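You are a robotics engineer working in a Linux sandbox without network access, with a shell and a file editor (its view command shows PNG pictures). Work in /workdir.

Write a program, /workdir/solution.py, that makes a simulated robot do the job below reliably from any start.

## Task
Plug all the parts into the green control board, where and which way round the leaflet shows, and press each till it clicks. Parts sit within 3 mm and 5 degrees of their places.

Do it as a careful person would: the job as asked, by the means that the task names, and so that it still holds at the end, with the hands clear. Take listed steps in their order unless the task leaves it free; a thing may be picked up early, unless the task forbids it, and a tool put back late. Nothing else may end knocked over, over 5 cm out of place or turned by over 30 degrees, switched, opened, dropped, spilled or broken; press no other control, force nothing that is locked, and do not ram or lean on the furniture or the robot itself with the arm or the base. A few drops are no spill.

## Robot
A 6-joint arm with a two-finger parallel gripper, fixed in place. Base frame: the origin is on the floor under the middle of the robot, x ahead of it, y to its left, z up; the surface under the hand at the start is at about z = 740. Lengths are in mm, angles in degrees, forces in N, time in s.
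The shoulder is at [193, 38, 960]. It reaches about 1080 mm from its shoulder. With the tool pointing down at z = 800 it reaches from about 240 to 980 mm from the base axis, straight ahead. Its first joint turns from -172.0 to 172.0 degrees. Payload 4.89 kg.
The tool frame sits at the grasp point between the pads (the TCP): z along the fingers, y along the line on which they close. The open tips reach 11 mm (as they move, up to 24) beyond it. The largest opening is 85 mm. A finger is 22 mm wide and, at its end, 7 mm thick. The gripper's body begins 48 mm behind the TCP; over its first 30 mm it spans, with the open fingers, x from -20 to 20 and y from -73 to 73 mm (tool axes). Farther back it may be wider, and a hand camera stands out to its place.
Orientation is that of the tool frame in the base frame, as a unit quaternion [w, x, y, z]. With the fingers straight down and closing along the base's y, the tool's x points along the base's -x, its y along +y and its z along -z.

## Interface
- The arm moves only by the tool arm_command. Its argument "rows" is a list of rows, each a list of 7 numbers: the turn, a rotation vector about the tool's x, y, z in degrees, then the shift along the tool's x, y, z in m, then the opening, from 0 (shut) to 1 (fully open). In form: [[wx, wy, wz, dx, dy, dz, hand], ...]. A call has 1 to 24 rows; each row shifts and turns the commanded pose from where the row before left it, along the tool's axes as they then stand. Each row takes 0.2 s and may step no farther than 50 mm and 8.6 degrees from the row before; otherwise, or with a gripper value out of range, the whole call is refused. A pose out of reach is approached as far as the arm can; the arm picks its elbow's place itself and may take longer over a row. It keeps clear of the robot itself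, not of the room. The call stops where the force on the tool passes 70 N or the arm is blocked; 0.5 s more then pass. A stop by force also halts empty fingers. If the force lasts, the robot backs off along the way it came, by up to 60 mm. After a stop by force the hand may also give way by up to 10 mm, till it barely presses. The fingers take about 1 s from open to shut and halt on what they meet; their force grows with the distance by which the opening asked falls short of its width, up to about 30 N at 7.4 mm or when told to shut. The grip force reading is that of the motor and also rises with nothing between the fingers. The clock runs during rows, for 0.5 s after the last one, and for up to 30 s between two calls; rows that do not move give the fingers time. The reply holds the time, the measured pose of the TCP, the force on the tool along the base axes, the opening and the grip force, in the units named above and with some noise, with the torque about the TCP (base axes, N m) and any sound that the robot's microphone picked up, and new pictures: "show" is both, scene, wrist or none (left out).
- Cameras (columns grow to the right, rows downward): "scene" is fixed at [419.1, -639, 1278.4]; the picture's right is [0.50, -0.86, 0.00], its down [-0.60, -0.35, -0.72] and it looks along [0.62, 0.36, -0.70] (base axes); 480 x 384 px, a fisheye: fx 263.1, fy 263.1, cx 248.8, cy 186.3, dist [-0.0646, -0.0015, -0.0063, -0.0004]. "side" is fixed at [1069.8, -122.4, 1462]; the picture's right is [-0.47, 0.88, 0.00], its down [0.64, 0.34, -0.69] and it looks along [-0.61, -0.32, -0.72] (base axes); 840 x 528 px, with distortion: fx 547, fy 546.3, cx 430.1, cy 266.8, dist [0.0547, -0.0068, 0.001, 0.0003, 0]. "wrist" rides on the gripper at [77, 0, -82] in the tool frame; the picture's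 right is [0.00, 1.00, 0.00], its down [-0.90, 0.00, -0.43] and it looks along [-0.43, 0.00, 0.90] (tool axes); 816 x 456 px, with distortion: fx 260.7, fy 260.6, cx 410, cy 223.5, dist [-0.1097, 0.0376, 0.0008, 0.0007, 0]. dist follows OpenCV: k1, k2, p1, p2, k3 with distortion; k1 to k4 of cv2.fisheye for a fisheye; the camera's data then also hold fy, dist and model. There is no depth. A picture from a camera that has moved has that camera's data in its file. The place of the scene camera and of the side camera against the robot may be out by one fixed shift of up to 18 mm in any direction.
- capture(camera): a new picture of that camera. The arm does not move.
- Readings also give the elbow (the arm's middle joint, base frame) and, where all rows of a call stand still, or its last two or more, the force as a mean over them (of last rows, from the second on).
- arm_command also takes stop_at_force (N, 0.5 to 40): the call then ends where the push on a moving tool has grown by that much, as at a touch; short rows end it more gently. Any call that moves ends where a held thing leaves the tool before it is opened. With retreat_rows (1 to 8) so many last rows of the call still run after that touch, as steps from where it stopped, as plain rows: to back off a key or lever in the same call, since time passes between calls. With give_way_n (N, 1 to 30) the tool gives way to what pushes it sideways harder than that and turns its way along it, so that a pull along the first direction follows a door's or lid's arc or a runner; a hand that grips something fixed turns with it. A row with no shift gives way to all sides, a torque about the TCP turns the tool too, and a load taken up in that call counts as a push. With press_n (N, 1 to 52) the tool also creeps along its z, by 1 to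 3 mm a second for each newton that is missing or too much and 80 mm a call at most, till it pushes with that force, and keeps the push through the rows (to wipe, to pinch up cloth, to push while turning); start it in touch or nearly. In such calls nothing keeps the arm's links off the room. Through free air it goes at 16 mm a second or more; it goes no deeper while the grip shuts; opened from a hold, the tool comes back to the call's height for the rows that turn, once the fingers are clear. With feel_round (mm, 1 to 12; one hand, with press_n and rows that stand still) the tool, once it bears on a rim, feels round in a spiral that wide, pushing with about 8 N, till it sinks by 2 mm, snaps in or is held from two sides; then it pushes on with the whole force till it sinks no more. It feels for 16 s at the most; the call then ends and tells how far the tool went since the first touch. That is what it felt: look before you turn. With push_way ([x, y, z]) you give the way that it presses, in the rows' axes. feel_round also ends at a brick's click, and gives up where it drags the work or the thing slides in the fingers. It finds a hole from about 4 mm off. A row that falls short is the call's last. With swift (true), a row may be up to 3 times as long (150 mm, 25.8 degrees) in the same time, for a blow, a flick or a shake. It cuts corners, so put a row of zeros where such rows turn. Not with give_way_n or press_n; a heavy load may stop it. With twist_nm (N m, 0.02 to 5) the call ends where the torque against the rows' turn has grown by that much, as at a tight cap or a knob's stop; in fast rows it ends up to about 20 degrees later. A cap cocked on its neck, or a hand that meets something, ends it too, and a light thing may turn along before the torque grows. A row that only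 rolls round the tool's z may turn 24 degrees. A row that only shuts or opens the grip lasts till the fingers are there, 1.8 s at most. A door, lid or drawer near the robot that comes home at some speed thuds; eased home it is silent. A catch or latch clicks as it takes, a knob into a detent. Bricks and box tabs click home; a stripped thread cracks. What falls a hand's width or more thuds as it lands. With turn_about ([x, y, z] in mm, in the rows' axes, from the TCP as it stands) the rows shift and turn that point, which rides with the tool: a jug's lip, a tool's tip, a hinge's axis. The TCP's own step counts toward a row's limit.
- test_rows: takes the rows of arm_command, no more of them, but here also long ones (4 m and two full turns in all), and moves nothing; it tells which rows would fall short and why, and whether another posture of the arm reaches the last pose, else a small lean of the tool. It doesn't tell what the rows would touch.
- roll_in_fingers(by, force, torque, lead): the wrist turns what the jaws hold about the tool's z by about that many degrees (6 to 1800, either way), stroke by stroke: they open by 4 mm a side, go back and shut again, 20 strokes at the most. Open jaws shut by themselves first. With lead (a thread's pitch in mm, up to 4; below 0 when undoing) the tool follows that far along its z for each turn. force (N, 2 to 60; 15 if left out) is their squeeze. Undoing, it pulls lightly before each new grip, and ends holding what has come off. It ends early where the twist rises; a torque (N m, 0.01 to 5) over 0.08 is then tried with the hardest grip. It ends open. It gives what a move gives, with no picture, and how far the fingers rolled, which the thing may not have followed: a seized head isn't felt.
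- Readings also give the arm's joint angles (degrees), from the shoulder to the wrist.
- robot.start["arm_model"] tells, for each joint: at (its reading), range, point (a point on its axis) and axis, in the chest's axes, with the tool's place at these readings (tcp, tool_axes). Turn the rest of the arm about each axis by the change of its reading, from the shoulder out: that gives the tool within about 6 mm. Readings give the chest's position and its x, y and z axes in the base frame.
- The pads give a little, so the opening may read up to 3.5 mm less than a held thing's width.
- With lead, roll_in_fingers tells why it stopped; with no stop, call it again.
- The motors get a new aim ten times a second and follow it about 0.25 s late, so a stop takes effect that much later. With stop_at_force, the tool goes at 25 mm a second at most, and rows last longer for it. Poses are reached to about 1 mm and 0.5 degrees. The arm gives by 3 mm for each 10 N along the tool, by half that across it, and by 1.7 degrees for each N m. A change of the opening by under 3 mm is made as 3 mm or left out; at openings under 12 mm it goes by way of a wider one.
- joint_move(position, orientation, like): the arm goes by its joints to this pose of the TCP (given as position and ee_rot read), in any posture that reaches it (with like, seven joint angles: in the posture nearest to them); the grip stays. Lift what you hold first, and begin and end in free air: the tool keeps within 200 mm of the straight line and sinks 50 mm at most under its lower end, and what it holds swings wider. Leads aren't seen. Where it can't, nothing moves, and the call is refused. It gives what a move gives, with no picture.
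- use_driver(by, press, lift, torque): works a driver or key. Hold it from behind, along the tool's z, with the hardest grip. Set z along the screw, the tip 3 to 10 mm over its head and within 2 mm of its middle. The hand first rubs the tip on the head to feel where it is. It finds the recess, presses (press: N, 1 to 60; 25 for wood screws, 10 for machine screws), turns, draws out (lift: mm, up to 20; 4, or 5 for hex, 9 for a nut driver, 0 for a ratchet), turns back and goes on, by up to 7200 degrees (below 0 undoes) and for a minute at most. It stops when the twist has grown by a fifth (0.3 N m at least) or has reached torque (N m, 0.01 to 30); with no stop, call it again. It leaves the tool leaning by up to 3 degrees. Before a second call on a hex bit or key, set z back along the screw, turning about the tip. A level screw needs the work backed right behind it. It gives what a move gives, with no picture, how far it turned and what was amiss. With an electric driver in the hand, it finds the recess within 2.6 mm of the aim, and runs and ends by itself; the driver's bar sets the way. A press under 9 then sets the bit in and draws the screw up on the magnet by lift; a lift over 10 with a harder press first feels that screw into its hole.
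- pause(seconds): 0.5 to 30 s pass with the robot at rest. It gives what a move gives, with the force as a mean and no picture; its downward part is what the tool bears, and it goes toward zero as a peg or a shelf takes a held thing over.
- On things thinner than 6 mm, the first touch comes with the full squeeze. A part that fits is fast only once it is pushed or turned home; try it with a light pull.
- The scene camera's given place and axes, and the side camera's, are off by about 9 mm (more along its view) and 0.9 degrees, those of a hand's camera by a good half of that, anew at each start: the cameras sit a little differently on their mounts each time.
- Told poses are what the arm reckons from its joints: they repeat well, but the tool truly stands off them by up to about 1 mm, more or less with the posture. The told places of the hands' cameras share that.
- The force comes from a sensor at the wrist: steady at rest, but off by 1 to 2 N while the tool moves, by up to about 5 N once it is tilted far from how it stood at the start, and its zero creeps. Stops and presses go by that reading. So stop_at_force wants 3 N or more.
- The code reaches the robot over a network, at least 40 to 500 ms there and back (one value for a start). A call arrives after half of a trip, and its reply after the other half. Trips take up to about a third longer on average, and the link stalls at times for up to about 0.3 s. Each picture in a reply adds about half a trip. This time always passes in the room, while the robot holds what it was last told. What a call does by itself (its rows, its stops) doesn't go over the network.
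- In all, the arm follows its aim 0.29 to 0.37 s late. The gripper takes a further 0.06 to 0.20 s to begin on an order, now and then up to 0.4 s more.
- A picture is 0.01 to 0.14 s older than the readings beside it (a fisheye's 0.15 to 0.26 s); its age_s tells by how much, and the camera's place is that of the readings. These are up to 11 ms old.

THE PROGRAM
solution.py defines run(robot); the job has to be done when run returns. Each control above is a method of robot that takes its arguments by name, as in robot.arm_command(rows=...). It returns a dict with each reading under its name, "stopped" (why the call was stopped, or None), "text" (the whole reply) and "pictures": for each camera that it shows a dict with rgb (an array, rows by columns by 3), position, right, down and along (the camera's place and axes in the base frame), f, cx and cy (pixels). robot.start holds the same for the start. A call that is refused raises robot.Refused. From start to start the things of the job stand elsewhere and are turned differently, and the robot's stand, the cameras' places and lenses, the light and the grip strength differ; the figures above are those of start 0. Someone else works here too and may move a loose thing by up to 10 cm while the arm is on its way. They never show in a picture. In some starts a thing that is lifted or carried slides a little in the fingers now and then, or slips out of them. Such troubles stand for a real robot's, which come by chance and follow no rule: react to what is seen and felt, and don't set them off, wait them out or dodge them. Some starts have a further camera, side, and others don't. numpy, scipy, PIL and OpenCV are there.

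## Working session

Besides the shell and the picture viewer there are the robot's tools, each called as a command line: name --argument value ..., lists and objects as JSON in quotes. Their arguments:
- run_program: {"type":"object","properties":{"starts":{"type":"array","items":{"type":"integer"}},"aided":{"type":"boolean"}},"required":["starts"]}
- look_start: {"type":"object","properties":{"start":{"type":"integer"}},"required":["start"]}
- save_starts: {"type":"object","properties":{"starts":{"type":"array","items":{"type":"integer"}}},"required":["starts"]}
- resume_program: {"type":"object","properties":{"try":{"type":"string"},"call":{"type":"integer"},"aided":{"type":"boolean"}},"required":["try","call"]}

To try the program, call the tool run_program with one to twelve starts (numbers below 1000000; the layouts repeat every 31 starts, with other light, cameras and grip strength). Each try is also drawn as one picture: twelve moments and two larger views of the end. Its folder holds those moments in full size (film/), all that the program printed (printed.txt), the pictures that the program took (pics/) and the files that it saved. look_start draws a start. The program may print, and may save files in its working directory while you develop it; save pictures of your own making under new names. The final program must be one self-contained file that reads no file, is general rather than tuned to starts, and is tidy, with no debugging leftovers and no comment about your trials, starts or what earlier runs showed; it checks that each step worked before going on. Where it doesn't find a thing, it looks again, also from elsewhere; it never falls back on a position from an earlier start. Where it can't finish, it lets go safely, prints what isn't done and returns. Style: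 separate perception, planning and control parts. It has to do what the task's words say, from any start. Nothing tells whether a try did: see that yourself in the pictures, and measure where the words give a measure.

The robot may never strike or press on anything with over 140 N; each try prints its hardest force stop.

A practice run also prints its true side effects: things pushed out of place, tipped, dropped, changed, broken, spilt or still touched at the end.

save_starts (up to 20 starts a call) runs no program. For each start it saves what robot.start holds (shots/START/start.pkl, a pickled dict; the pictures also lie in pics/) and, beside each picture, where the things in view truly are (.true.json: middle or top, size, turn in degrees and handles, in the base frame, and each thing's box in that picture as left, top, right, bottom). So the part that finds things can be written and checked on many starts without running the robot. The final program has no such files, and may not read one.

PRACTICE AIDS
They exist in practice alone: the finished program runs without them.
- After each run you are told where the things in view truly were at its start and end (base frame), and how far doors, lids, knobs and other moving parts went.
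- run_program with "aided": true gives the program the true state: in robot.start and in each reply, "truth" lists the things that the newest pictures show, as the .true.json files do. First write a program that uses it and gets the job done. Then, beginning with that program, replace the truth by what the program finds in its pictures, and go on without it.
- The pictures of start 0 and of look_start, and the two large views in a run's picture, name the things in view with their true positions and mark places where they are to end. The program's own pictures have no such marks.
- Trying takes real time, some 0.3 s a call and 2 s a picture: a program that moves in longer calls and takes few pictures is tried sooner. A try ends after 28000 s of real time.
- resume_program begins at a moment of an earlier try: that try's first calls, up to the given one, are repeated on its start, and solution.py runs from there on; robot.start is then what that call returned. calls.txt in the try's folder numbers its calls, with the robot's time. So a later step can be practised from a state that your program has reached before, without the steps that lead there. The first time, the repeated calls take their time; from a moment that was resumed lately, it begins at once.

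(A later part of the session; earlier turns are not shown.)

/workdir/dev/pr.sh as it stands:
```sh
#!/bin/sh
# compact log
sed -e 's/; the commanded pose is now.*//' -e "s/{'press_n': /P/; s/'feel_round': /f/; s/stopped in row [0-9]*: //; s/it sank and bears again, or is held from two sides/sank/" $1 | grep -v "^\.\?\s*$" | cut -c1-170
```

run_program --starts '[0,1,2,3,5,8]'

```text
start 0: the program ran to its end; ended at 1821 s after 884 calls; force stops 0; side effects: none; picture: runs/022_start0/film.png
truly, at the start (base frame, mm): carrier board middle [656.0, -517.0, 759.0], turned -173.0 degrees; processor module middle [451.0, -514.0, 749.0], turned 1.0 degrees; motor driver middle [385.0, -300.0, 751.0], turned 58.0 degrees; motor driver middle [448.0, -558.0, 751.0], turned 5.0 degrees; radio module middle [632.0, -294.0, 749.0], turned -60.0 degrees; relay middle [499.0, -564.0, 748.0], turned -149.0 degrees; relay middle [455.0, -349.0, 748.0], turned -121.0 degrees; terminal block middle [425.0, -420.0, 746.0], turned -64.0 degrees; terminal block middle [829.0, -357.0, 746.0], turned -14.0 degrees; blade fuse middle [481.0, -425.0, 743.0], turned 94.0 degrees; display module middle [845.0, -512.0, 749.0], turned 103.0 degrees; buzzer middle [428.0, -298.0, 749.0], turned 80.0 degrees; distance sensor middle [790.0, -291.0, 747.0], turned -137.0 degrees; speed knob middle [462.0, -608.0, 748.0], turned -5.0 degrees; yellow plug middle [180.0, -366.0, 766.0], turned 0.0 degrees; blue plug middle [180.0, -406.0, 766.0], turned 0.0 degrees
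truly, at the end (base frame, mm): carrier board middle [656.0, -517.0, 759.0], turned -173.0 degrees; processor module middle [671.0, -515.0, 767.0], turned -173.0 degrees; motor driver middle [616.0, -521.0, 768.0], turned -173.0 degrees; motor driver middle [578.0, -526.0, 768.0], turned -172.0 degrees; radio module middle [729.0, -508.0, 771.0], turned -173.0 degrees; relay middle [620.0, -569.0, 769.0], turned 7.0 degrees; relay middle [584.0, -574.0, 769.0], turned 7.0 degrees; terminal block middle [737.0, -555.0, 768.0], turned 7.0 degrees; terminal block middle [697.0, -560.0, 768.0], turned -172.0 degrees; blade fuse middle [659.0, -565.0, 767.0], turned 7.0 degrees; display module middle [678.0, -470.0, 767.0], turned -173.0 degrees; buzzer middle [728.0, -462.0, 766.0], turned 60.0 degrees; distance sensor middle [581.0, -480.0, 772.0], turned -173.0 degrees; speed knob middle [628.0, -474.0, 774.0], turned -72.0 degrees; parts holder middle [640.0, -356.0, 748.0], turned -180.0 degrees; control board leaflet middle [596.0, -742.0, 873.0], turned 177.0 degrees
                                                                                                                                                                                                                                                                                                                                                                                                                                                                                                                                                                                                                                                                                                                                                                                                                                                                                                                                                                                                                                                                                                                                                                                                                                                                                                                                                              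                                                                                                                                                                                                                                                                                                                                                                                                                                                                                                                                                                                                                                                                                                                                                                                                                                                                                                                                                                                                                                                                                                                                                                                                          
mem MB 446
cpu 229
DONE 13

start 1: the program ran to its end; ended at 1631 s after 713 calls; force stops 0; side effects: none; picture: runs/022_start1/film.png
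truly, at the start (base frame, mm): carrier board middle [600.0, -492.0, 759.0], turned -179.0 degrees; processor module middle [768.0, -605.0, 749.0], turned -46.0 degrees; motor driver middle [418.0, -616.0, 751.0], turned 49.0 degrees; motor driver middle [451.0, -423.0, 751.0], turned -32.0 degrees; radio module middle [747.0, -305.0, 749.0], turned 104.0 degrees; relay middle [699.0, -615.0, 748.0], turned 177.0 degrees; relay middle [391.0, -427.0, 748.0], turned -79.0 degrees; terminal block middle [790.0, -457.0, 746.0], turned -144.0 degrees; terminal block middle [373.0, -366.0, 746.0], turned 162.0 degrees; blade fuse middle [561.0, -307.0, 743.0], turned 81.0 degrees; display module middle [778.0, -395.0, 749.0], turned 180.0 degrees; buzzer middle [515.0, -288.0, 749.0], turned -6.0 degrees; distance sensor middle [628.0, -336.0, 749.0], turned 49.0 degrees; speed knob middle [426.0, -566.0, 748.0], turned -103.0 degrees; parts holder middle [581.0, -369.0, 748.0], turned -180.0 degrees; yellow lead middle [233.0, -346.0, 748.0]
truly, at the end (base frame, mm): carrier board middle [600.0, -492.0, 759.0], turned -179.0 degrees; processor module middle [615.0, -491.0, 767.0], turned -178.0 degrees; motor driver middle [560.0, -493.0, 768.0], turned -179.0 degrees; motor driver middle [522.0, -494.0, 768.0], turned -179.0 degrees; radio module middle [674.0, -490.0, 771.0], turned -179.0 degrees; relay middle [523.0, -542.0, 769.0], turned 2.0 degrees; relay middle [559.0, -541.0, 769.0], turned 1.0 degrees; terminal block middle [637.0, -539.0, 768.0], turned 1.0 degrees; terminal block middle [677.0, -538.0, 768.0], turned 1.0 degrees; blade fuse middle [598.0, -540.0, 767.0], turned 1.0 degrees; display module middle [627.0, -447.0, 767.0], turned -179.0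 degrees; buzzer middle [677.0, -444.0, 766.0], turned 163.0 degrees; distance sensor middle [529.0, -448.0, 772.0], turned -178.0 degrees; speed knob middle [577.0, -446.0, 774.0], turned -36.0 degrees; control board leaflet middle [598.0, -768.0, 873.0], turned 177.0 degrees; parts holder middle [581.0, -369.0, 748.0], turned -180.0 degrees
                                                                                                                                                                                                                                                                                                                                                                                                                                                                                                                                                                                                                                                                                                                                                                                                                                                                                                                                                                                                                                                                                                                                                                                                                                                                                                                                                                                                                                                                                                                                                                                                                                                                                                                                                                                                                                                                                                                                                                                                                                                                                                                                       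                                                                                                                                                                                                                                                                                                                                                                                                                                 
mem MB 461
cpu 268
DONE 13

start 2: the program ran to its end; ended at 1115 s after 540 calls; force stops 0; side effects: none; picture: runs/022_start2/film.png
truly, at the start (base frame, mm): carrier board middle [605.0, 308.0, 759.0], turned -45.0 degrees; processor module middle [331.0, 334.0, 749.0], turned -6.0 degrees; motor driver middle [661.0, 418.0, 751.0], turned 99.0 degrees; motor driver middle [731.0, 204.0, 751.0], turned -36.0 degrees; radio module middle [461.0, 408.0, 749.0], turned -175.0 degrees; relay middle [621.0, 95.0, 748.0], turned 152.0 degrees; relay middle [698.0, 94.0, 748.0], turned -130.0 degrees; terminal block middle [367.0, 237.0, 746.0], turned -121.0 degrees; terminal block middle [505.0, 462.0, 746.0], turned 143.0 degrees; blade fuse middle [561.0, 506.0, 743.0], turned -128.0 degrees; display module middle [383.0, 390.0, 749.0], turned -36.0 degrees; buzzer middle [429.0, 359.0, 749.0], turned 145.0 degrees; distance sensor middle [566.0, 181.0, 749.0], turned -15.0 degrees; speed knob middle [585.0, 38.0, 748.0], turned -48.0 degrees; lithium cell middle [177.0, 610.0, 757.0], turned -45.0 degrees; lithium cell middle [216.0, 648.0, 757.0], turned -45.0 degrees
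truly, at the end (base frame, mm): carrier board middle [605.0, 307.0, 759.0], turned -45.0 degrees; processor module middle [594.0, 318.0, 767.0], turned -45.0 degrees; motor driver middle [633.0, 279.0, 768.0], turned -45.0 degrees; motor driver middle [660.0, 252.0, 768.0], turned -45.0 degrees; radio module middle [552.0, 359.0, 771.0], turned -44.0 degrees; relay middle [694.0, 286.0, 769.0], turned 135.0 degrees; relay middle [668.0, 312.0, 769.0], turned 135.0 degrees; terminal block middle [585.0, 395.0, 768.0], turned -45.0 degrees; terminal block middle [613.0, 367.0, 768.0], turned 135.0 degrees; blade fuse middle [641.0, 339.0, 767.0], turned 135.0 degrees; display module middle [594.0, 353.0, 777.0], turned -29.0 degrees; buzzer middle [429.0, 359.0, 749.0], turned 145.0 degrees; distance sensor middle [566.0, 181.0, 749.0], turned -15.0 degrees; speed knob middle [585.0, 38.0, 748.0], turned -48.0 degrees; parts holder middle [485.0, 223.0, 748.0], turned -49.0 degrees; lithium cell middle [177.0, 610.0, 757.0], turned -45.0 degrees
                                                                                                                                                                                                                                                                                                                                                                                                                                                                                                                                                                                                                                                                                                                                                                                                                                                                                                                                                                                                                                                                                                                                                                                                                                                                                                                                                                                        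                                                                                                                                                                                                                                                                                                                                                                                                                                                                                                                                                                                                                                                                                                                                                                                                                                                                                                                                                                                                                                                                                                                                                                                 
mem MB 486
cpu 229
DONE 9

start 3: the program ran to its end; ended at 1821 s after 814 calls; force stops 0; side effects: none; picture: runs/022_start3/film.png
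truly, at the start (base frame, mm): carrier board middle [446.0, 640.0, 759.0], turned -90.0 degrees; processor module middle [445.0, 841.0, 749.0], turned 35.0 degrees; motor driver middle [397.0, 786.0, 751.0], turned -161.0 degrees; motor driver middle [309.0, 443.0, 751.0], turned 6.0 degrees; radio module middle [294.0, 785.0, 749.0], turned -139.0 degrees; relay middle [228.0, 608.0, 748.0], turned 87.0 degrees; relay middle [221.0, 654.0, 748.0], turned -172.0 degrees; terminal block middle [272.0, 500.0, 746.0], turned 22.0 degrees; terminal block middle [245.0, 725.0, 746.0], turned 116.0 degrees; blade fuse middle [286.0, 849.0, 743.0], turned 138.0 degrees; display module middle [225.0, 814.0, 749.0], turned 161.0 degrees; buzzer middle [492.0, 788.0, 749.0], turned -89.0 degrees; distance sensor middle [422.0, 475.0, 747.0], turned 97.0 degrees; speed knob middle [506.0, 465.0, 748.0], turned -26.0 degrees; parts holder middle [306.0, 640.0, 748.0], turned -90.0 degrees; blue lead middle [376.0, 282.0, 748.0]
truly, at the end (base frame, mm): carrier board middle [446.0, 640.0, 759.0], turned -90.0 degrees; processor module middle [446.0, 655.0, 767.0], turned -90.0 degrees; motor driver middle [446.0, 600.0, 768.0], turned -90.0 degrees; motor driver middle [446.0, 562.0, 768.0], turned -90.0 degrees; radio module middle [446.0, 714.0, 771.0], turned -90.0 degrees; relay middle [494.0, 562.0, 769.0], turned 90.0 degrees; relay middle [494.0, 598.0, 769.0], turned 90.0 degrees; terminal block middle [494.0, 676.0, 768.0], turned 90.0 degrees; terminal block middle [494.0, 716.0, 768.0], turned 90.0 degrees; blade fuse middle [494.0, 637.0, 767.0], turned 90.0 degrees; display module middle [402.0, 668.0, 767.0], turned -90.0 degrees; buzzer middle [400.0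, 718.0, 767.0], turned -169.0 degrees; distance sensor middle [422.0, 475.0, 747.0], turned 97.0 degrees; speed knob middle [506.0, 465.0, 748.0], turned -26.0 degrees; parts holder middle [306.0, 640.0, 748.0], turned -90.0 degrees; control board leaflet middle [676.0, 632.0, 873.0], turned -93.0 degrees
                                                                                                                                                                                                                                                                                                                                                                                                                                                                                                                                                                                                                                                                                                                                                                                                                                                                                                                                                                                                                                                                                                                                                                                                                                                                                                                                                                                                                                                                                                                                                                                                                                                                                                                                                                                                                                                                                                                                                                                                                                                                                                                                                                            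                                                                                                                                                                                                                                                                                                                                                                                            
mem MB 523
cpu 382
DONE 10

start 5: the program ran to its end; ended at 3257 s after 1441 calls; force stops 3, the hardest at 87 N; side effects: none; picture: runs/022_start5/film.png
truly, at the start (base frame, mm): carrier board middle [690.0, -534.0, 759.0], turned -179.0 degrees; processor module middle [717.0, -344.0, 749.0], turned 23.0 degrees; motor driver middle [443.0, -380.0, 751.0], turned -146.0 degrees; motor driver middle [642.0, -355.0, 751.0], turned -176.0 degrees; radio module middle [837.0, -404.0, 749.0], turned 84.0 degrees; relay middle [505.0, -691.0, 748.0], turned 39.0 degrees; relay middle [821.0, -348.0, 748.0], turned -98.0 degrees; terminal block middle [504.0, -523.0, 746.0], turned 59.0 degrees; terminal block middle [489.0, -347.0, 746.0], turned 53.0 degrees; blade fuse middle [899.0, -395.0, 743.0], turned -94.0 degrees; display module middle [845.0, -564.0, 749.0], turned 96.0 degrees; buzzer middle [855.0, -467.0, 749.0], turned -131.0 degrees; distance sensor middle [537.0, -407.0, 747.0], turned 120.0 degrees; speed knob middle [562.0, -653.0, 748.0], turned 16.0 degrees; blue plug middle [230.0, -496.0, 766.0], turned 0.0 degrees; blue plug middle [230.0, -456.0, 766.0], turned 0.0 degrees
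truly, at the end (base frame, mm): carrier board middle [698.0, -531.0, 759.0], turned -178.0 degrees; processor module middle [713.0, -530.0, 767.0], turned -178.0 degrees; motor driver middle [620.0, -533.0, 768.0], turned -177.0 degrees; motor driver middle [658.0, -532.0, 768.0], turned -178.0 degrees; radio module middle [772.0, -528.0, 771.0], turned -178.0 degrees; relay middle [657.0, -580.0, 769.0], turned 3.0 degrees; relay middle [621.0, -581.0, 769.0], turned 3.0 degrees; terminal block middle [775.0, -576.0, 768.0], turned 3.0 degrees; terminal block middle [735.0, -577.0, 768.0], turned 2.0 degrees; blade fuse middle [696.0, -579.0, 767.0], turned 3.0 degrees; display module middle [724.0, -486.0, 767.0], turned -178.0 degrees; buzzer middle [774.0, -482.0, 766.0], turned 169.0 degrees; distance sensor middle [626.0, -487.0, 772.0], turned -178.0 degrees; speed knob middle [459.0, -498.0, 748.0], turned 101.0 degrees; blue lead middle [332.0, -476.0, 748.0]; black lead middle [333.0, -556.0, 748.0]
                                                                                                                                                                                                                                                                                                                                                                                                                                                                                                                                                                                                                                                                                                                                                                                                                                                                                                                                                                                                                                                                                                                                                                                                                                                                                                                                                                                                                           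                                                                                                                                                                                                                                                                                                                                                                                                                                                                                                                                                                                                                                                                                                                                                                                                                                                                                                                                                                                                                                                                                                                                             
mem MB 477
cpu 355
DONE 12

start 8: the program ran to its end; ended at 506 s after 176 calls; force stops 0; side effects: none; picture: runs/022_start8/film.png
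truly, at the start (base frame, mm): carrier board middle [778.0, -482.0, 759.0], turned 176.0 degrees; processor module middle [726.0, -302.0, 749.0], turned 177.0 degrees; motor driver middle [572.0, -345.0, 751.0], turned -47.0 degrees; motor driver middle [590.0, -301.0, 751.0], turned -23.0 degrees; radio module middle [933.0, -401.0, 749.0], turned -75.0 degrees; relay middle [605.0, -517.0, 748.0], turned 170.0 degrees; relay middle [512.0, -545.0, 748.0], turned -113.0 degrees; terminal block middle [509.0, -361.0, 746.0], turned 68.0 degrees; terminal block middle [955.0, -293.0, 746.0], turned -120.0 degrees; blade fuse middle [579.0, -402.0, 743.0], turned -167.0 degrees; display module middle [897.0, -334.0, 749.0], turned 173.0 degrees; buzzer middle [717.0, -626.0, 749.0], turned 115.0 degrees; distance sensor middle [825.0, -277.0, 747.0], turned -133.0 degrees; speed knob middle [498.0, -476.0, 748.0], turned 95.0 degrees
truly, at the end (base frame, mm): carrier board middle [846.0, -510.0, 759.0], turned 177.0 degrees; processor module middle [959.0, -553.0, 758.0], turned 167.0 degrees; motor driver middle [572.0, -345.0, 751.0], turned -47.0 degrees; motor driver middle [590.0, -301.0, 751.0], turned -23.0 degrees; radio module middle [933.0, -401.0, 749.0], turned -75.0 degrees; relay middle [605.0, -517.0, 748.0], turned 170.0 degrees; relay middle [512.0, -545.0, 748.0], turned -113.0 degrees; terminal block middle [509.0, -361.0, 746.0], turned 68.0 degrees; terminal block middle [955.0, -293.0, 746.0], turned -120.0 degrees; blade fuse middle [579.0, -402.0, 743.0], turned -167.0 degrees; display module middle [897.0, -334.0, 749.0], turned 173.0 degrees; buzzer middle [717.0, -626.0, 749.0], turned 115.0 degrees; distance sensor middle [825.0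, -277.0, 747.0], turned -133.0 degrees; speed knob middle [498.0, -476.0, 748.0], turned 95.0 degrees; masking tape roll middle [1086.0, -771.0, 752.0], turned 0.0 degrees; control board leaflet middle [713.0, -776.0, 873.0], turned 174.0 degrees
                                                                                                                                                                                                                                                                                                                                                                                                                                                                                                                                                                                                                                                                                                                                                                                                                                                                                                                                                                                                                                                                                                                                                                                                                                                                                                                                                                                                                                                                                                                                                                                                                                                                                                                                                                                                                                                                                                                                                                                                                                                                                                                                                                                                                                        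                                                                                                                                                                                                                                                                                                                                 
mem MB 412
cpu 153
DONE 0
```

```bash
cd /workdir && dev/pr.sh runs/022_start8/printed.txt | sed -n '/== /,$p' | head -90
```

```text
== processor module call 47 t 139.5 loose 14 cpu 39
  v23 study processor module [ev 1963 c 0.47 o 0.49 q 0.23 s 882] up [-0.  0.  1.] moved 2.78 False
  v24 study processor module [ev 2318 c 0.49 o 0.57 q 0.28 s 1237] up [-0. -0.  1.] moved 2.27 False
  v25 study processor module [ev 1891 c 0.47 o 0.62 q 0.29 s 1048] up [0. 0. 1.] moved 2.17 False
  v25 plan processor module socket [19.68] [0.63] [0.32] lean 10.00 then 10.00 tips 9.15
  v26 confirm [-0.   -0.    0.01 -0.89  0.13  0.  ] [ev 1548 c 0.44 o 0.53 q 0.24 s 812]
  v26 touch 9.15 None
  v26 grip 19.50 19.68 [0.1, -0.5, 0.9] [-0.13  0.13  0.12 -0.23 -0.41 -0.39]
  v28 in hand 0.00 [0. 0. 0.] 0.74167955 down [0.17 0.   0.99]
  v28 board [-0.04 -0.11  0.2   0.  ] 9
DROP processor module aside [-34.82 -10.69  38.48] at [18.42 12.45 84.03] call 69
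processor module: dropped on purpose
  v29 board [ 0.02  0.06 -0.17  0.  ] 10
  v29 found processor module [ 827.26 -542.81  767.14] [ev 2365 c 0.60 o 0.60 q 0.36 s 1466]
  v31 study processor module [ev 3231 c 0.72 o 0.63 q 0.45 s 2557] up [ 0.   -0.37 -0.93] moved 2.78 False
  v31 nudge [ 827.5  -542.59  768.66] [ 779.13 -542.59  789.11] [ 811.13 -542.59  789.11] 764.28
  v32 confirm [-0.4  -0.34  0.07  0.06 -0.1  -0.08] [ev 2426 c 0.58 o 0.53 q 0.31 s 1474]
  v34 study processor module [ev 2957 c 0.64 o 0.66 q 0.42 s 2408] up [-0.02 -0.36 -0.93] moved 6.34 False
  v34 nudge [ 830.59 -542.01  768.84] [ 784.47 -529.65  789.11] [ 815.38 -537.93  789.11] 764.28
  v35 confirm [ 0.14  0.12 -0.13  0.13  0.12  0.22] [ev 2872 c 0.62 o 0.56 q 0.35 s 1980]
  v37 study processor module [ev 2683 c 0.65 o 0.68 q 0.44 s 2270] up [-0.04 -0.36 -0.93] moved 8.34 False
  v37 nudge [ 849.67 -547.22  768.22] [ 801.44 -547.22  789.71] [ 833.44 -547.22  789.71] 764.88
  v38 confirm [-0.43  0.88 -0.64  0.02 -0.32 -0.42] [ev 2588 c 0.57 o 0.49 q 0.28 s 1557]
  v40 study processor module [ev 3089 c 0.67 o 0.58 q 0.39 s 2171] up [ 0.01 -0.43 -0.9 ] moved 11.05 False
  v40 nudge [ 868.81 -541.35  769.38] [ 820.51 -541.35  789.71] [ 852.51 -541.35  789.71] 764.88
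  v41 confirm [-0.04 -0.44  0.15  0.2   0.    0.08] [ev 2267 c 0.51 o 0.55 q 0.28 s 1249]
  v43 study processor module [ev 3493 c 0.70 o 0.60 q 0.42 s 2815] up [ 0.   -0.09 -1.  ] moved 9.40 False
  v43 nudge [ 887.07 -540.86  764.58] [ 839.75 -540.86  784.61] [ 871.75 -540.86  784.61] 758.28
  v44 confirm [-4.75  0.68 -0.12 -0.15  0.16 -0.7 ] [ev 431 c 0.51 o 0.42 q 0.22 s 183]
  v46 study processor module [ev 2471 c 0.61 o 0.65 q 0.40 s 1782] up [ 0.03  0.01 -1.  ] moved 2.40 False
  v46 nudge [ 912.83 -540.47  766.25] [ 861.16 -540.47  783.75] [ 893.16 -540.47  783.75] 758.28
  v47 confirm [-1.   -0.16 -0.29 -0.01 -0.06 -0.  ] [ev 2086 c 0.61 o 0.66 q 0.40 s 1450]
  v49 study processor module [ev 2912 c 0.65 o 0.60 q 0.39 s 2220] up [-0.02 -0.01 -1.  ] moved 6.44 False
  v49 nudge [ 918.3  -544.16  764.5 ] [ 865.84 -544.16  783.75] [ 897.84 -544.16  783.75] 758.28
  v50 confirm [-0.74  1.88  0.76 -0.07  0.55 -1.13] [ev 2317 c 0.61 o 0.63 q 0.38 s 1655]
  v52 study processor module [ev 2947 c 0.67 o 0.62 q 0.41 s 2487] up [-0.01 -0.06 -1.  ] moved 9.57 False
  v52 nudge [ 931.12 -548.66  764.19] [ 895.45 -512.99  786.92] [ 918.07 -535.61  786.92] 764.28
  v53 confirm [-0.79  1.11 -0.12 -0.14  0.08 -0.7 ] [ev 1711 c 0.58 o 0.55 q 0.32 s 1062]
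  v55 study processor module [ev 2039 c 0.63 o 0.61 q 0.38 s 1538] up [ 0.53 -0.06 -0.84] moved 20.74 False
processor module: there is no way to grasp it
  v57 study processor module [ev 2459 c 0.69 o 0.60 q 0.42 s 2149] up [ 0.53 -0.08 -0.84] moved 0.75 False
processor module: there is no way to grasp it
  v59 study processor module [ev 2422 c 0.69 o 0.63 q 0.44 s 2295] up [ 0.53 -0.08 -0.84] moved 0.35 False
processor module: there is no way to grasp it
GAVE UP
mem MB 412
cpu 153
DONE 0
```

```bash
cd /workdir && dev/pr.sh runs/022_start2/printed.txt | sed -n '/== display/,$p' | head -60; echo ------; dev/pr.sh runs/022_start3/printed.txt | sed -n '/== buzzer/,$p' | head -90
```

```text
== display module call 467 t 914.9 loose 5 cpu 162
  v100 study display module [ev 3096 c 0.75 o 0.83 q 0.62 s 2752] up [0. 0. 1.] moved 1.22 False
  v100 plan display module socket [39.6] [0.52] [0.2] lean 0.00 then 0.00 tips 8.50
  v101 confirm [-0.   -0.   -0.27 -0.    0.44  0.  ] [ev 3557 c 0.82 o 0.90 q 0.74 s 5102]
  v101 touch 8.50 None
  v101 grip 40.00 39.60 [0.9, -0.2, -0.2] [ 0.05  0.41  0.05 -0.06 -0.18 -0.19]
  v103 in hand 0.00 [0. 0. 0.] 0.8915901 down [-0.01  0.    1.  ]
  v103 board [-0.09 -0.54 -0.02  0.  ] 6
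DROP display module aside [42.19 28.1  17.63] at [-17.78   6.13  62.91] call 484
display module: dropped on purpose
  v105 study display module [ev 293 c 0.32 o 0.10 q 0.03 s 53] up [-0.87 -0.38  0.31] moved 29.84 False
  v106 study display module [ev -232 c 0.27 o 0.09 q 0.03 s 40] up [0.53 0.83 0.14] moved 9.68 False
  v107 board [0. 0. 0. 0.] 0
  v108 refind [ 0.08  0.49 -0.04  0.  ] 10
  v108 found display module [514.56 288.76 773.69] [ev 189 c 0.72 o 0.38 q 0.27 s 104]
  v110 study display module [ev -2247 c 0.39 o 0.28 q 0.11 s 0] up [ 0.13 -0.99 -0.04] moved 6.42 False
  v112 study distance sensor [ev 3642 c 0.77 o 0.81 q 0.62 s 4300] up [-0.13  0.98  0.16] moved 0.52 False
  v114 study buzzer [ev 1114 c 0.85 o 0.81 q 0.69 s 1833] up [ 0. -0.  1.] moved 13.02 False
  v116 study speed knob [ev 1378 c 0.78 o 0.87 q 0.68 s 1609] up [ 0. -0.  1.] moved 0.85 False
  v117 board [-0.04 -0.56 -0.04  0.  ] 7
  v117 found display module [365.15 188.49 762.1 ] [ev 3964 c 0.73 o 0.40 q 0.29 s 1817]
  v119 study display module [ev 222 c 0.17 o 0.08 q 0.01 s 46] up [-0.25  0.97 -0.06] moved 26.91 False
  v120 study display module [ev 2096 c 0.52 o 0.27 q 0.14 s 552] up [-0.57  0.73 -0.38] moved 5.33 False
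  v121 study display module [ev 2110 c 0.52 o 0.27 q 0.14 s 568] up [-0.57  0.74 -0.36] moved 6.41 False
  v122 board [0. 0. 0. 0.] 0
  v123 refind [ 0.05  0.56 -0.13  0.  ] 10
  v123 found display module [294.89 261.16 753.51] [ev 586 c 0.63 o 0.40 q 0.25 s 253]
  v125 study display module [ev 85 c 0.23 o 0.05 q 0.01 s 78] up [-0.  1.  0.] moved 23.95 False
  v126 study display module [ev 64 c 0.22 o 0.09 q 0.02 s 58] up [-0.38  0.93 -0.04] moved 23.32 False
  v127 study buzzer [ev 794 c 0.54 o 0.40 q 0.22 s 237] up [-0.  0. -1.] moved 19.98 False
display module: it wasn't found
GAVE UP
mem MB 486
cpu 229
DONE 9
------
== buzzer call 535 t 1050.5 loose 5 cpu 175
  v116 study buzzer [ev 1160 c 0.83 o 0.79 q 0.66 s 1891] up [ 0. -0.  1.] moved 16.92 False
  v116 plan buzzer socket [18.72] [1.11] [0.55] lean 0.00 then 0.00 tips 6.94
  v117 confirm [-0.    0.   -0.   -0.02 -0.14  0.  ] [ev 1206 c 0.85 o 0.70 q 0.60 s 1263]
  v117 touch 6.94 None
  v117 grip 18.50 18.72 [0.8, 0.0, -0.4] [ 0.07 -0.09  0.24  0.09  0.34 -0.2 ]
  v119 in hand 0.00 [0. 0. 0.] 0.53391004 down [-0.  0.  1.]
  v119 board [-0.08  0.22  0.13  0.  ] 7
DROP buzzer over socket 27 at [-78.49 -46.55  36.35] call 554
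buzzer: dropped on purpose
  v121 study buzzer [ev -860 c 0.35 o 0.29 q 0.10 s 0] up [-0.95  0.31  0.  ] moved 1.01 False
  v123 study buzzer [ev -681 c 0.44 o 0.37 q 0.16 s 0] up [ 0.95 -0.29  0.07] moved 6.10 False
  v124 board [-0.05 -0.29  0.15  0.  ] 3
  v127 found buzzer [187.01 244.95 749.32] [ev 1449 c 0.90 o 0.26 q 0.23 s 704]
  v129 study buzzer [ev 601 c 0.69 o 0.19 q 0.13 s 241] up [ 0.06  0.92 -0.39] moved 16.22 False
  v130 study buzzer [ev 219 c 0.60 o 0.23 q 0.14 s 166] up [ 0.04  0.97 -0.23] moved 15.71 False
  v131 study buzzer [ev 943 c 0.69 o 0.25 q 0.17 s 281] up [ 0.89 -0.25  0.38] moved 17.40 False
  v133 study speed knob [ev 1458 c 0.80 o 0.89 q 0.71 s 1752] up [0. 0. 1.] moved 0.79 False
  v135 study distance sensor [ev 3899 c 0.81 o 0.83 q 0.67 s 4598] up [ 0.  1. -0.] moved 0.58 False
  v136 board [0. 0. 0. 0.] 0
  v137 refind [ 0.14  0.18 -0.45  0.  ] 12
  v137 found buzzer [178.45 191.63 754.76] [ev 1451 c 0.86 o 0.30 q 0.25 s 492]
  v137 found speed knob [329.11 194.56 748.3 ] [ev 771 c 0.49 o 0.51 q 0.25 s 277]
  v139 study buzzer [ev 1337 c 0.77 o 0.29 q 0.22 s 437] up [ 0.16  0.7  -0.7 ] moved 38.35 False
  v140 study buzzer [ev 1345 c 0.78 o 0.29 q 0.23 s 427] up [ 0.23  0.59 -0.77] moved 36.48 False
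  v141 study buzzer [ev 332 c 0.50 o 0.16 q 0.08 s 132] up [ 0.09  0.95 -0.28] moved 7.23 False
  v142 board [0. 0. 0. 0.] 0
  v143 refind [-0.02 -0.01 -0.24  0.  ] 12
  v168 found buzzer [424.11 658.44 768.31] [ev 464 c 0.69 o 0.38 q 0.26 s 209]
  v170 study buzzer [ev 130 c 0.57 o 0.37 q 0.21 s 75] up [ 0.95 -0.28  0.16] moved 7.67 False
  v171 study buzzer [ev 80 c 0.56 o 0.36 q 0.20 s 51] up [ 0.94 -0.32  0.13] moved 7.70 False
  v172 study buzzer [ev 183 c 0.62 o 0.37 q 0.23 s 86] up [ 0.95 -0.19  0.23] moved 14.93 False
buzzer: there is no way to grasp it
  v174 study buzzer [ev 174 c 0.63 o 0.27 q 0.17 s 73] up [ 0.03  0.61 -0.8 ] moved 23.37 False
  v175 study buzzer [ev 144 c 0.63 o 0.22 q 0.14 s 71] up [0.02 0.95 0.31] moved 10.82 False
  v176 study buzzer [ev -40 c 0.55 o 0.36 q 0.20 s 32] up [ 0.87 -0.09  0.49] moved 4.49 False
  v177 board [ 0.01 -0.    0.22  0.  ] 8
  v184 found buzzer [186.17 252.41 746.09] [ev 1271 c 0.86 o 0.30 q 0.26 s 613]
  v186 study buzzer [ev 256 c 0.58 o 0.25 q 0.14 s 114] up [ 0.05  0.99 -0.15] moved 14.64 False
  v187 study buzzer [ev 259 c 0.56 o 0.30 q 0.17 s 94] up [ 0.54  0.45 -0.71] moved 24.07 False
  v188 study buzzer [ev -93 c 0.10 o 0.23 q 0.02 s 9] up [-0.21  0.97 -0.14] moved 10.59 False
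  v190 study speed knob [ev 1481 c 0.80 o 0.81 q 0.65 s 1645] up [0. 0. 1.] moved 0.13 False
  v192 study distance sensor [ev 3878 c 0.81 o 0.83 q 0.67 s 4689] up [ 0.  1. -0.] moved 0.21 False
  v194 study speed knob [ev 555 c 0.49 o 0.39 q 0.19 s 271] up [0. 0. 1.] moved 19.46 False
  v195 study speed knob [ev 385 c 0.43 o 0.33 q 0.14 s 153] up [ 0.  1. -0.] moved 23.98 False
  v196 study speed knob [ev -1574 c 0.00 o 0.13 q 0.00 s 0] up [ 0. -0.  1.] moved 4.05 False
  v197 board [0. 0. 0. 0.] 0
  v198 refind [-0.01  0.01  0.07  0.  ] 12
  v198 found buzzer [178.3  197.12 755.01] [ev 1321 c 0.82 o 0.30 q 0.25 s 479]
  v200 study buzzer [ev 1404 c 0.80 o 0.32 q 0.26 s 506] up [-0.14  0.71 -0.69] moved 32.78 False
  v201 study buzzer [ev 1307 c 0.73 o 0.35 q 0.26 s 395] up [ 0.1   0.87 -0.49] moved 21.11 False
  v202 study buzzer [ev -168 c 0.04 o 0.17 q 0.01 s 0] up [ 0.06  0.94 -0.34] moved 2.03 False
  v203 board [0. 0. 0. 0.] 0
  v204 refind [ 0.01  0.26 -0.18  0.  ] 12
  v236 study buzzer [ev 3 c 0.78 o 0.72 q 0.56 s 7] up [-0.04  0.03  1.  ] moved 1.85 False
buzzer: it wasn't found
GAVE UP
mem MB 523
cpu 382
DONE 10
```

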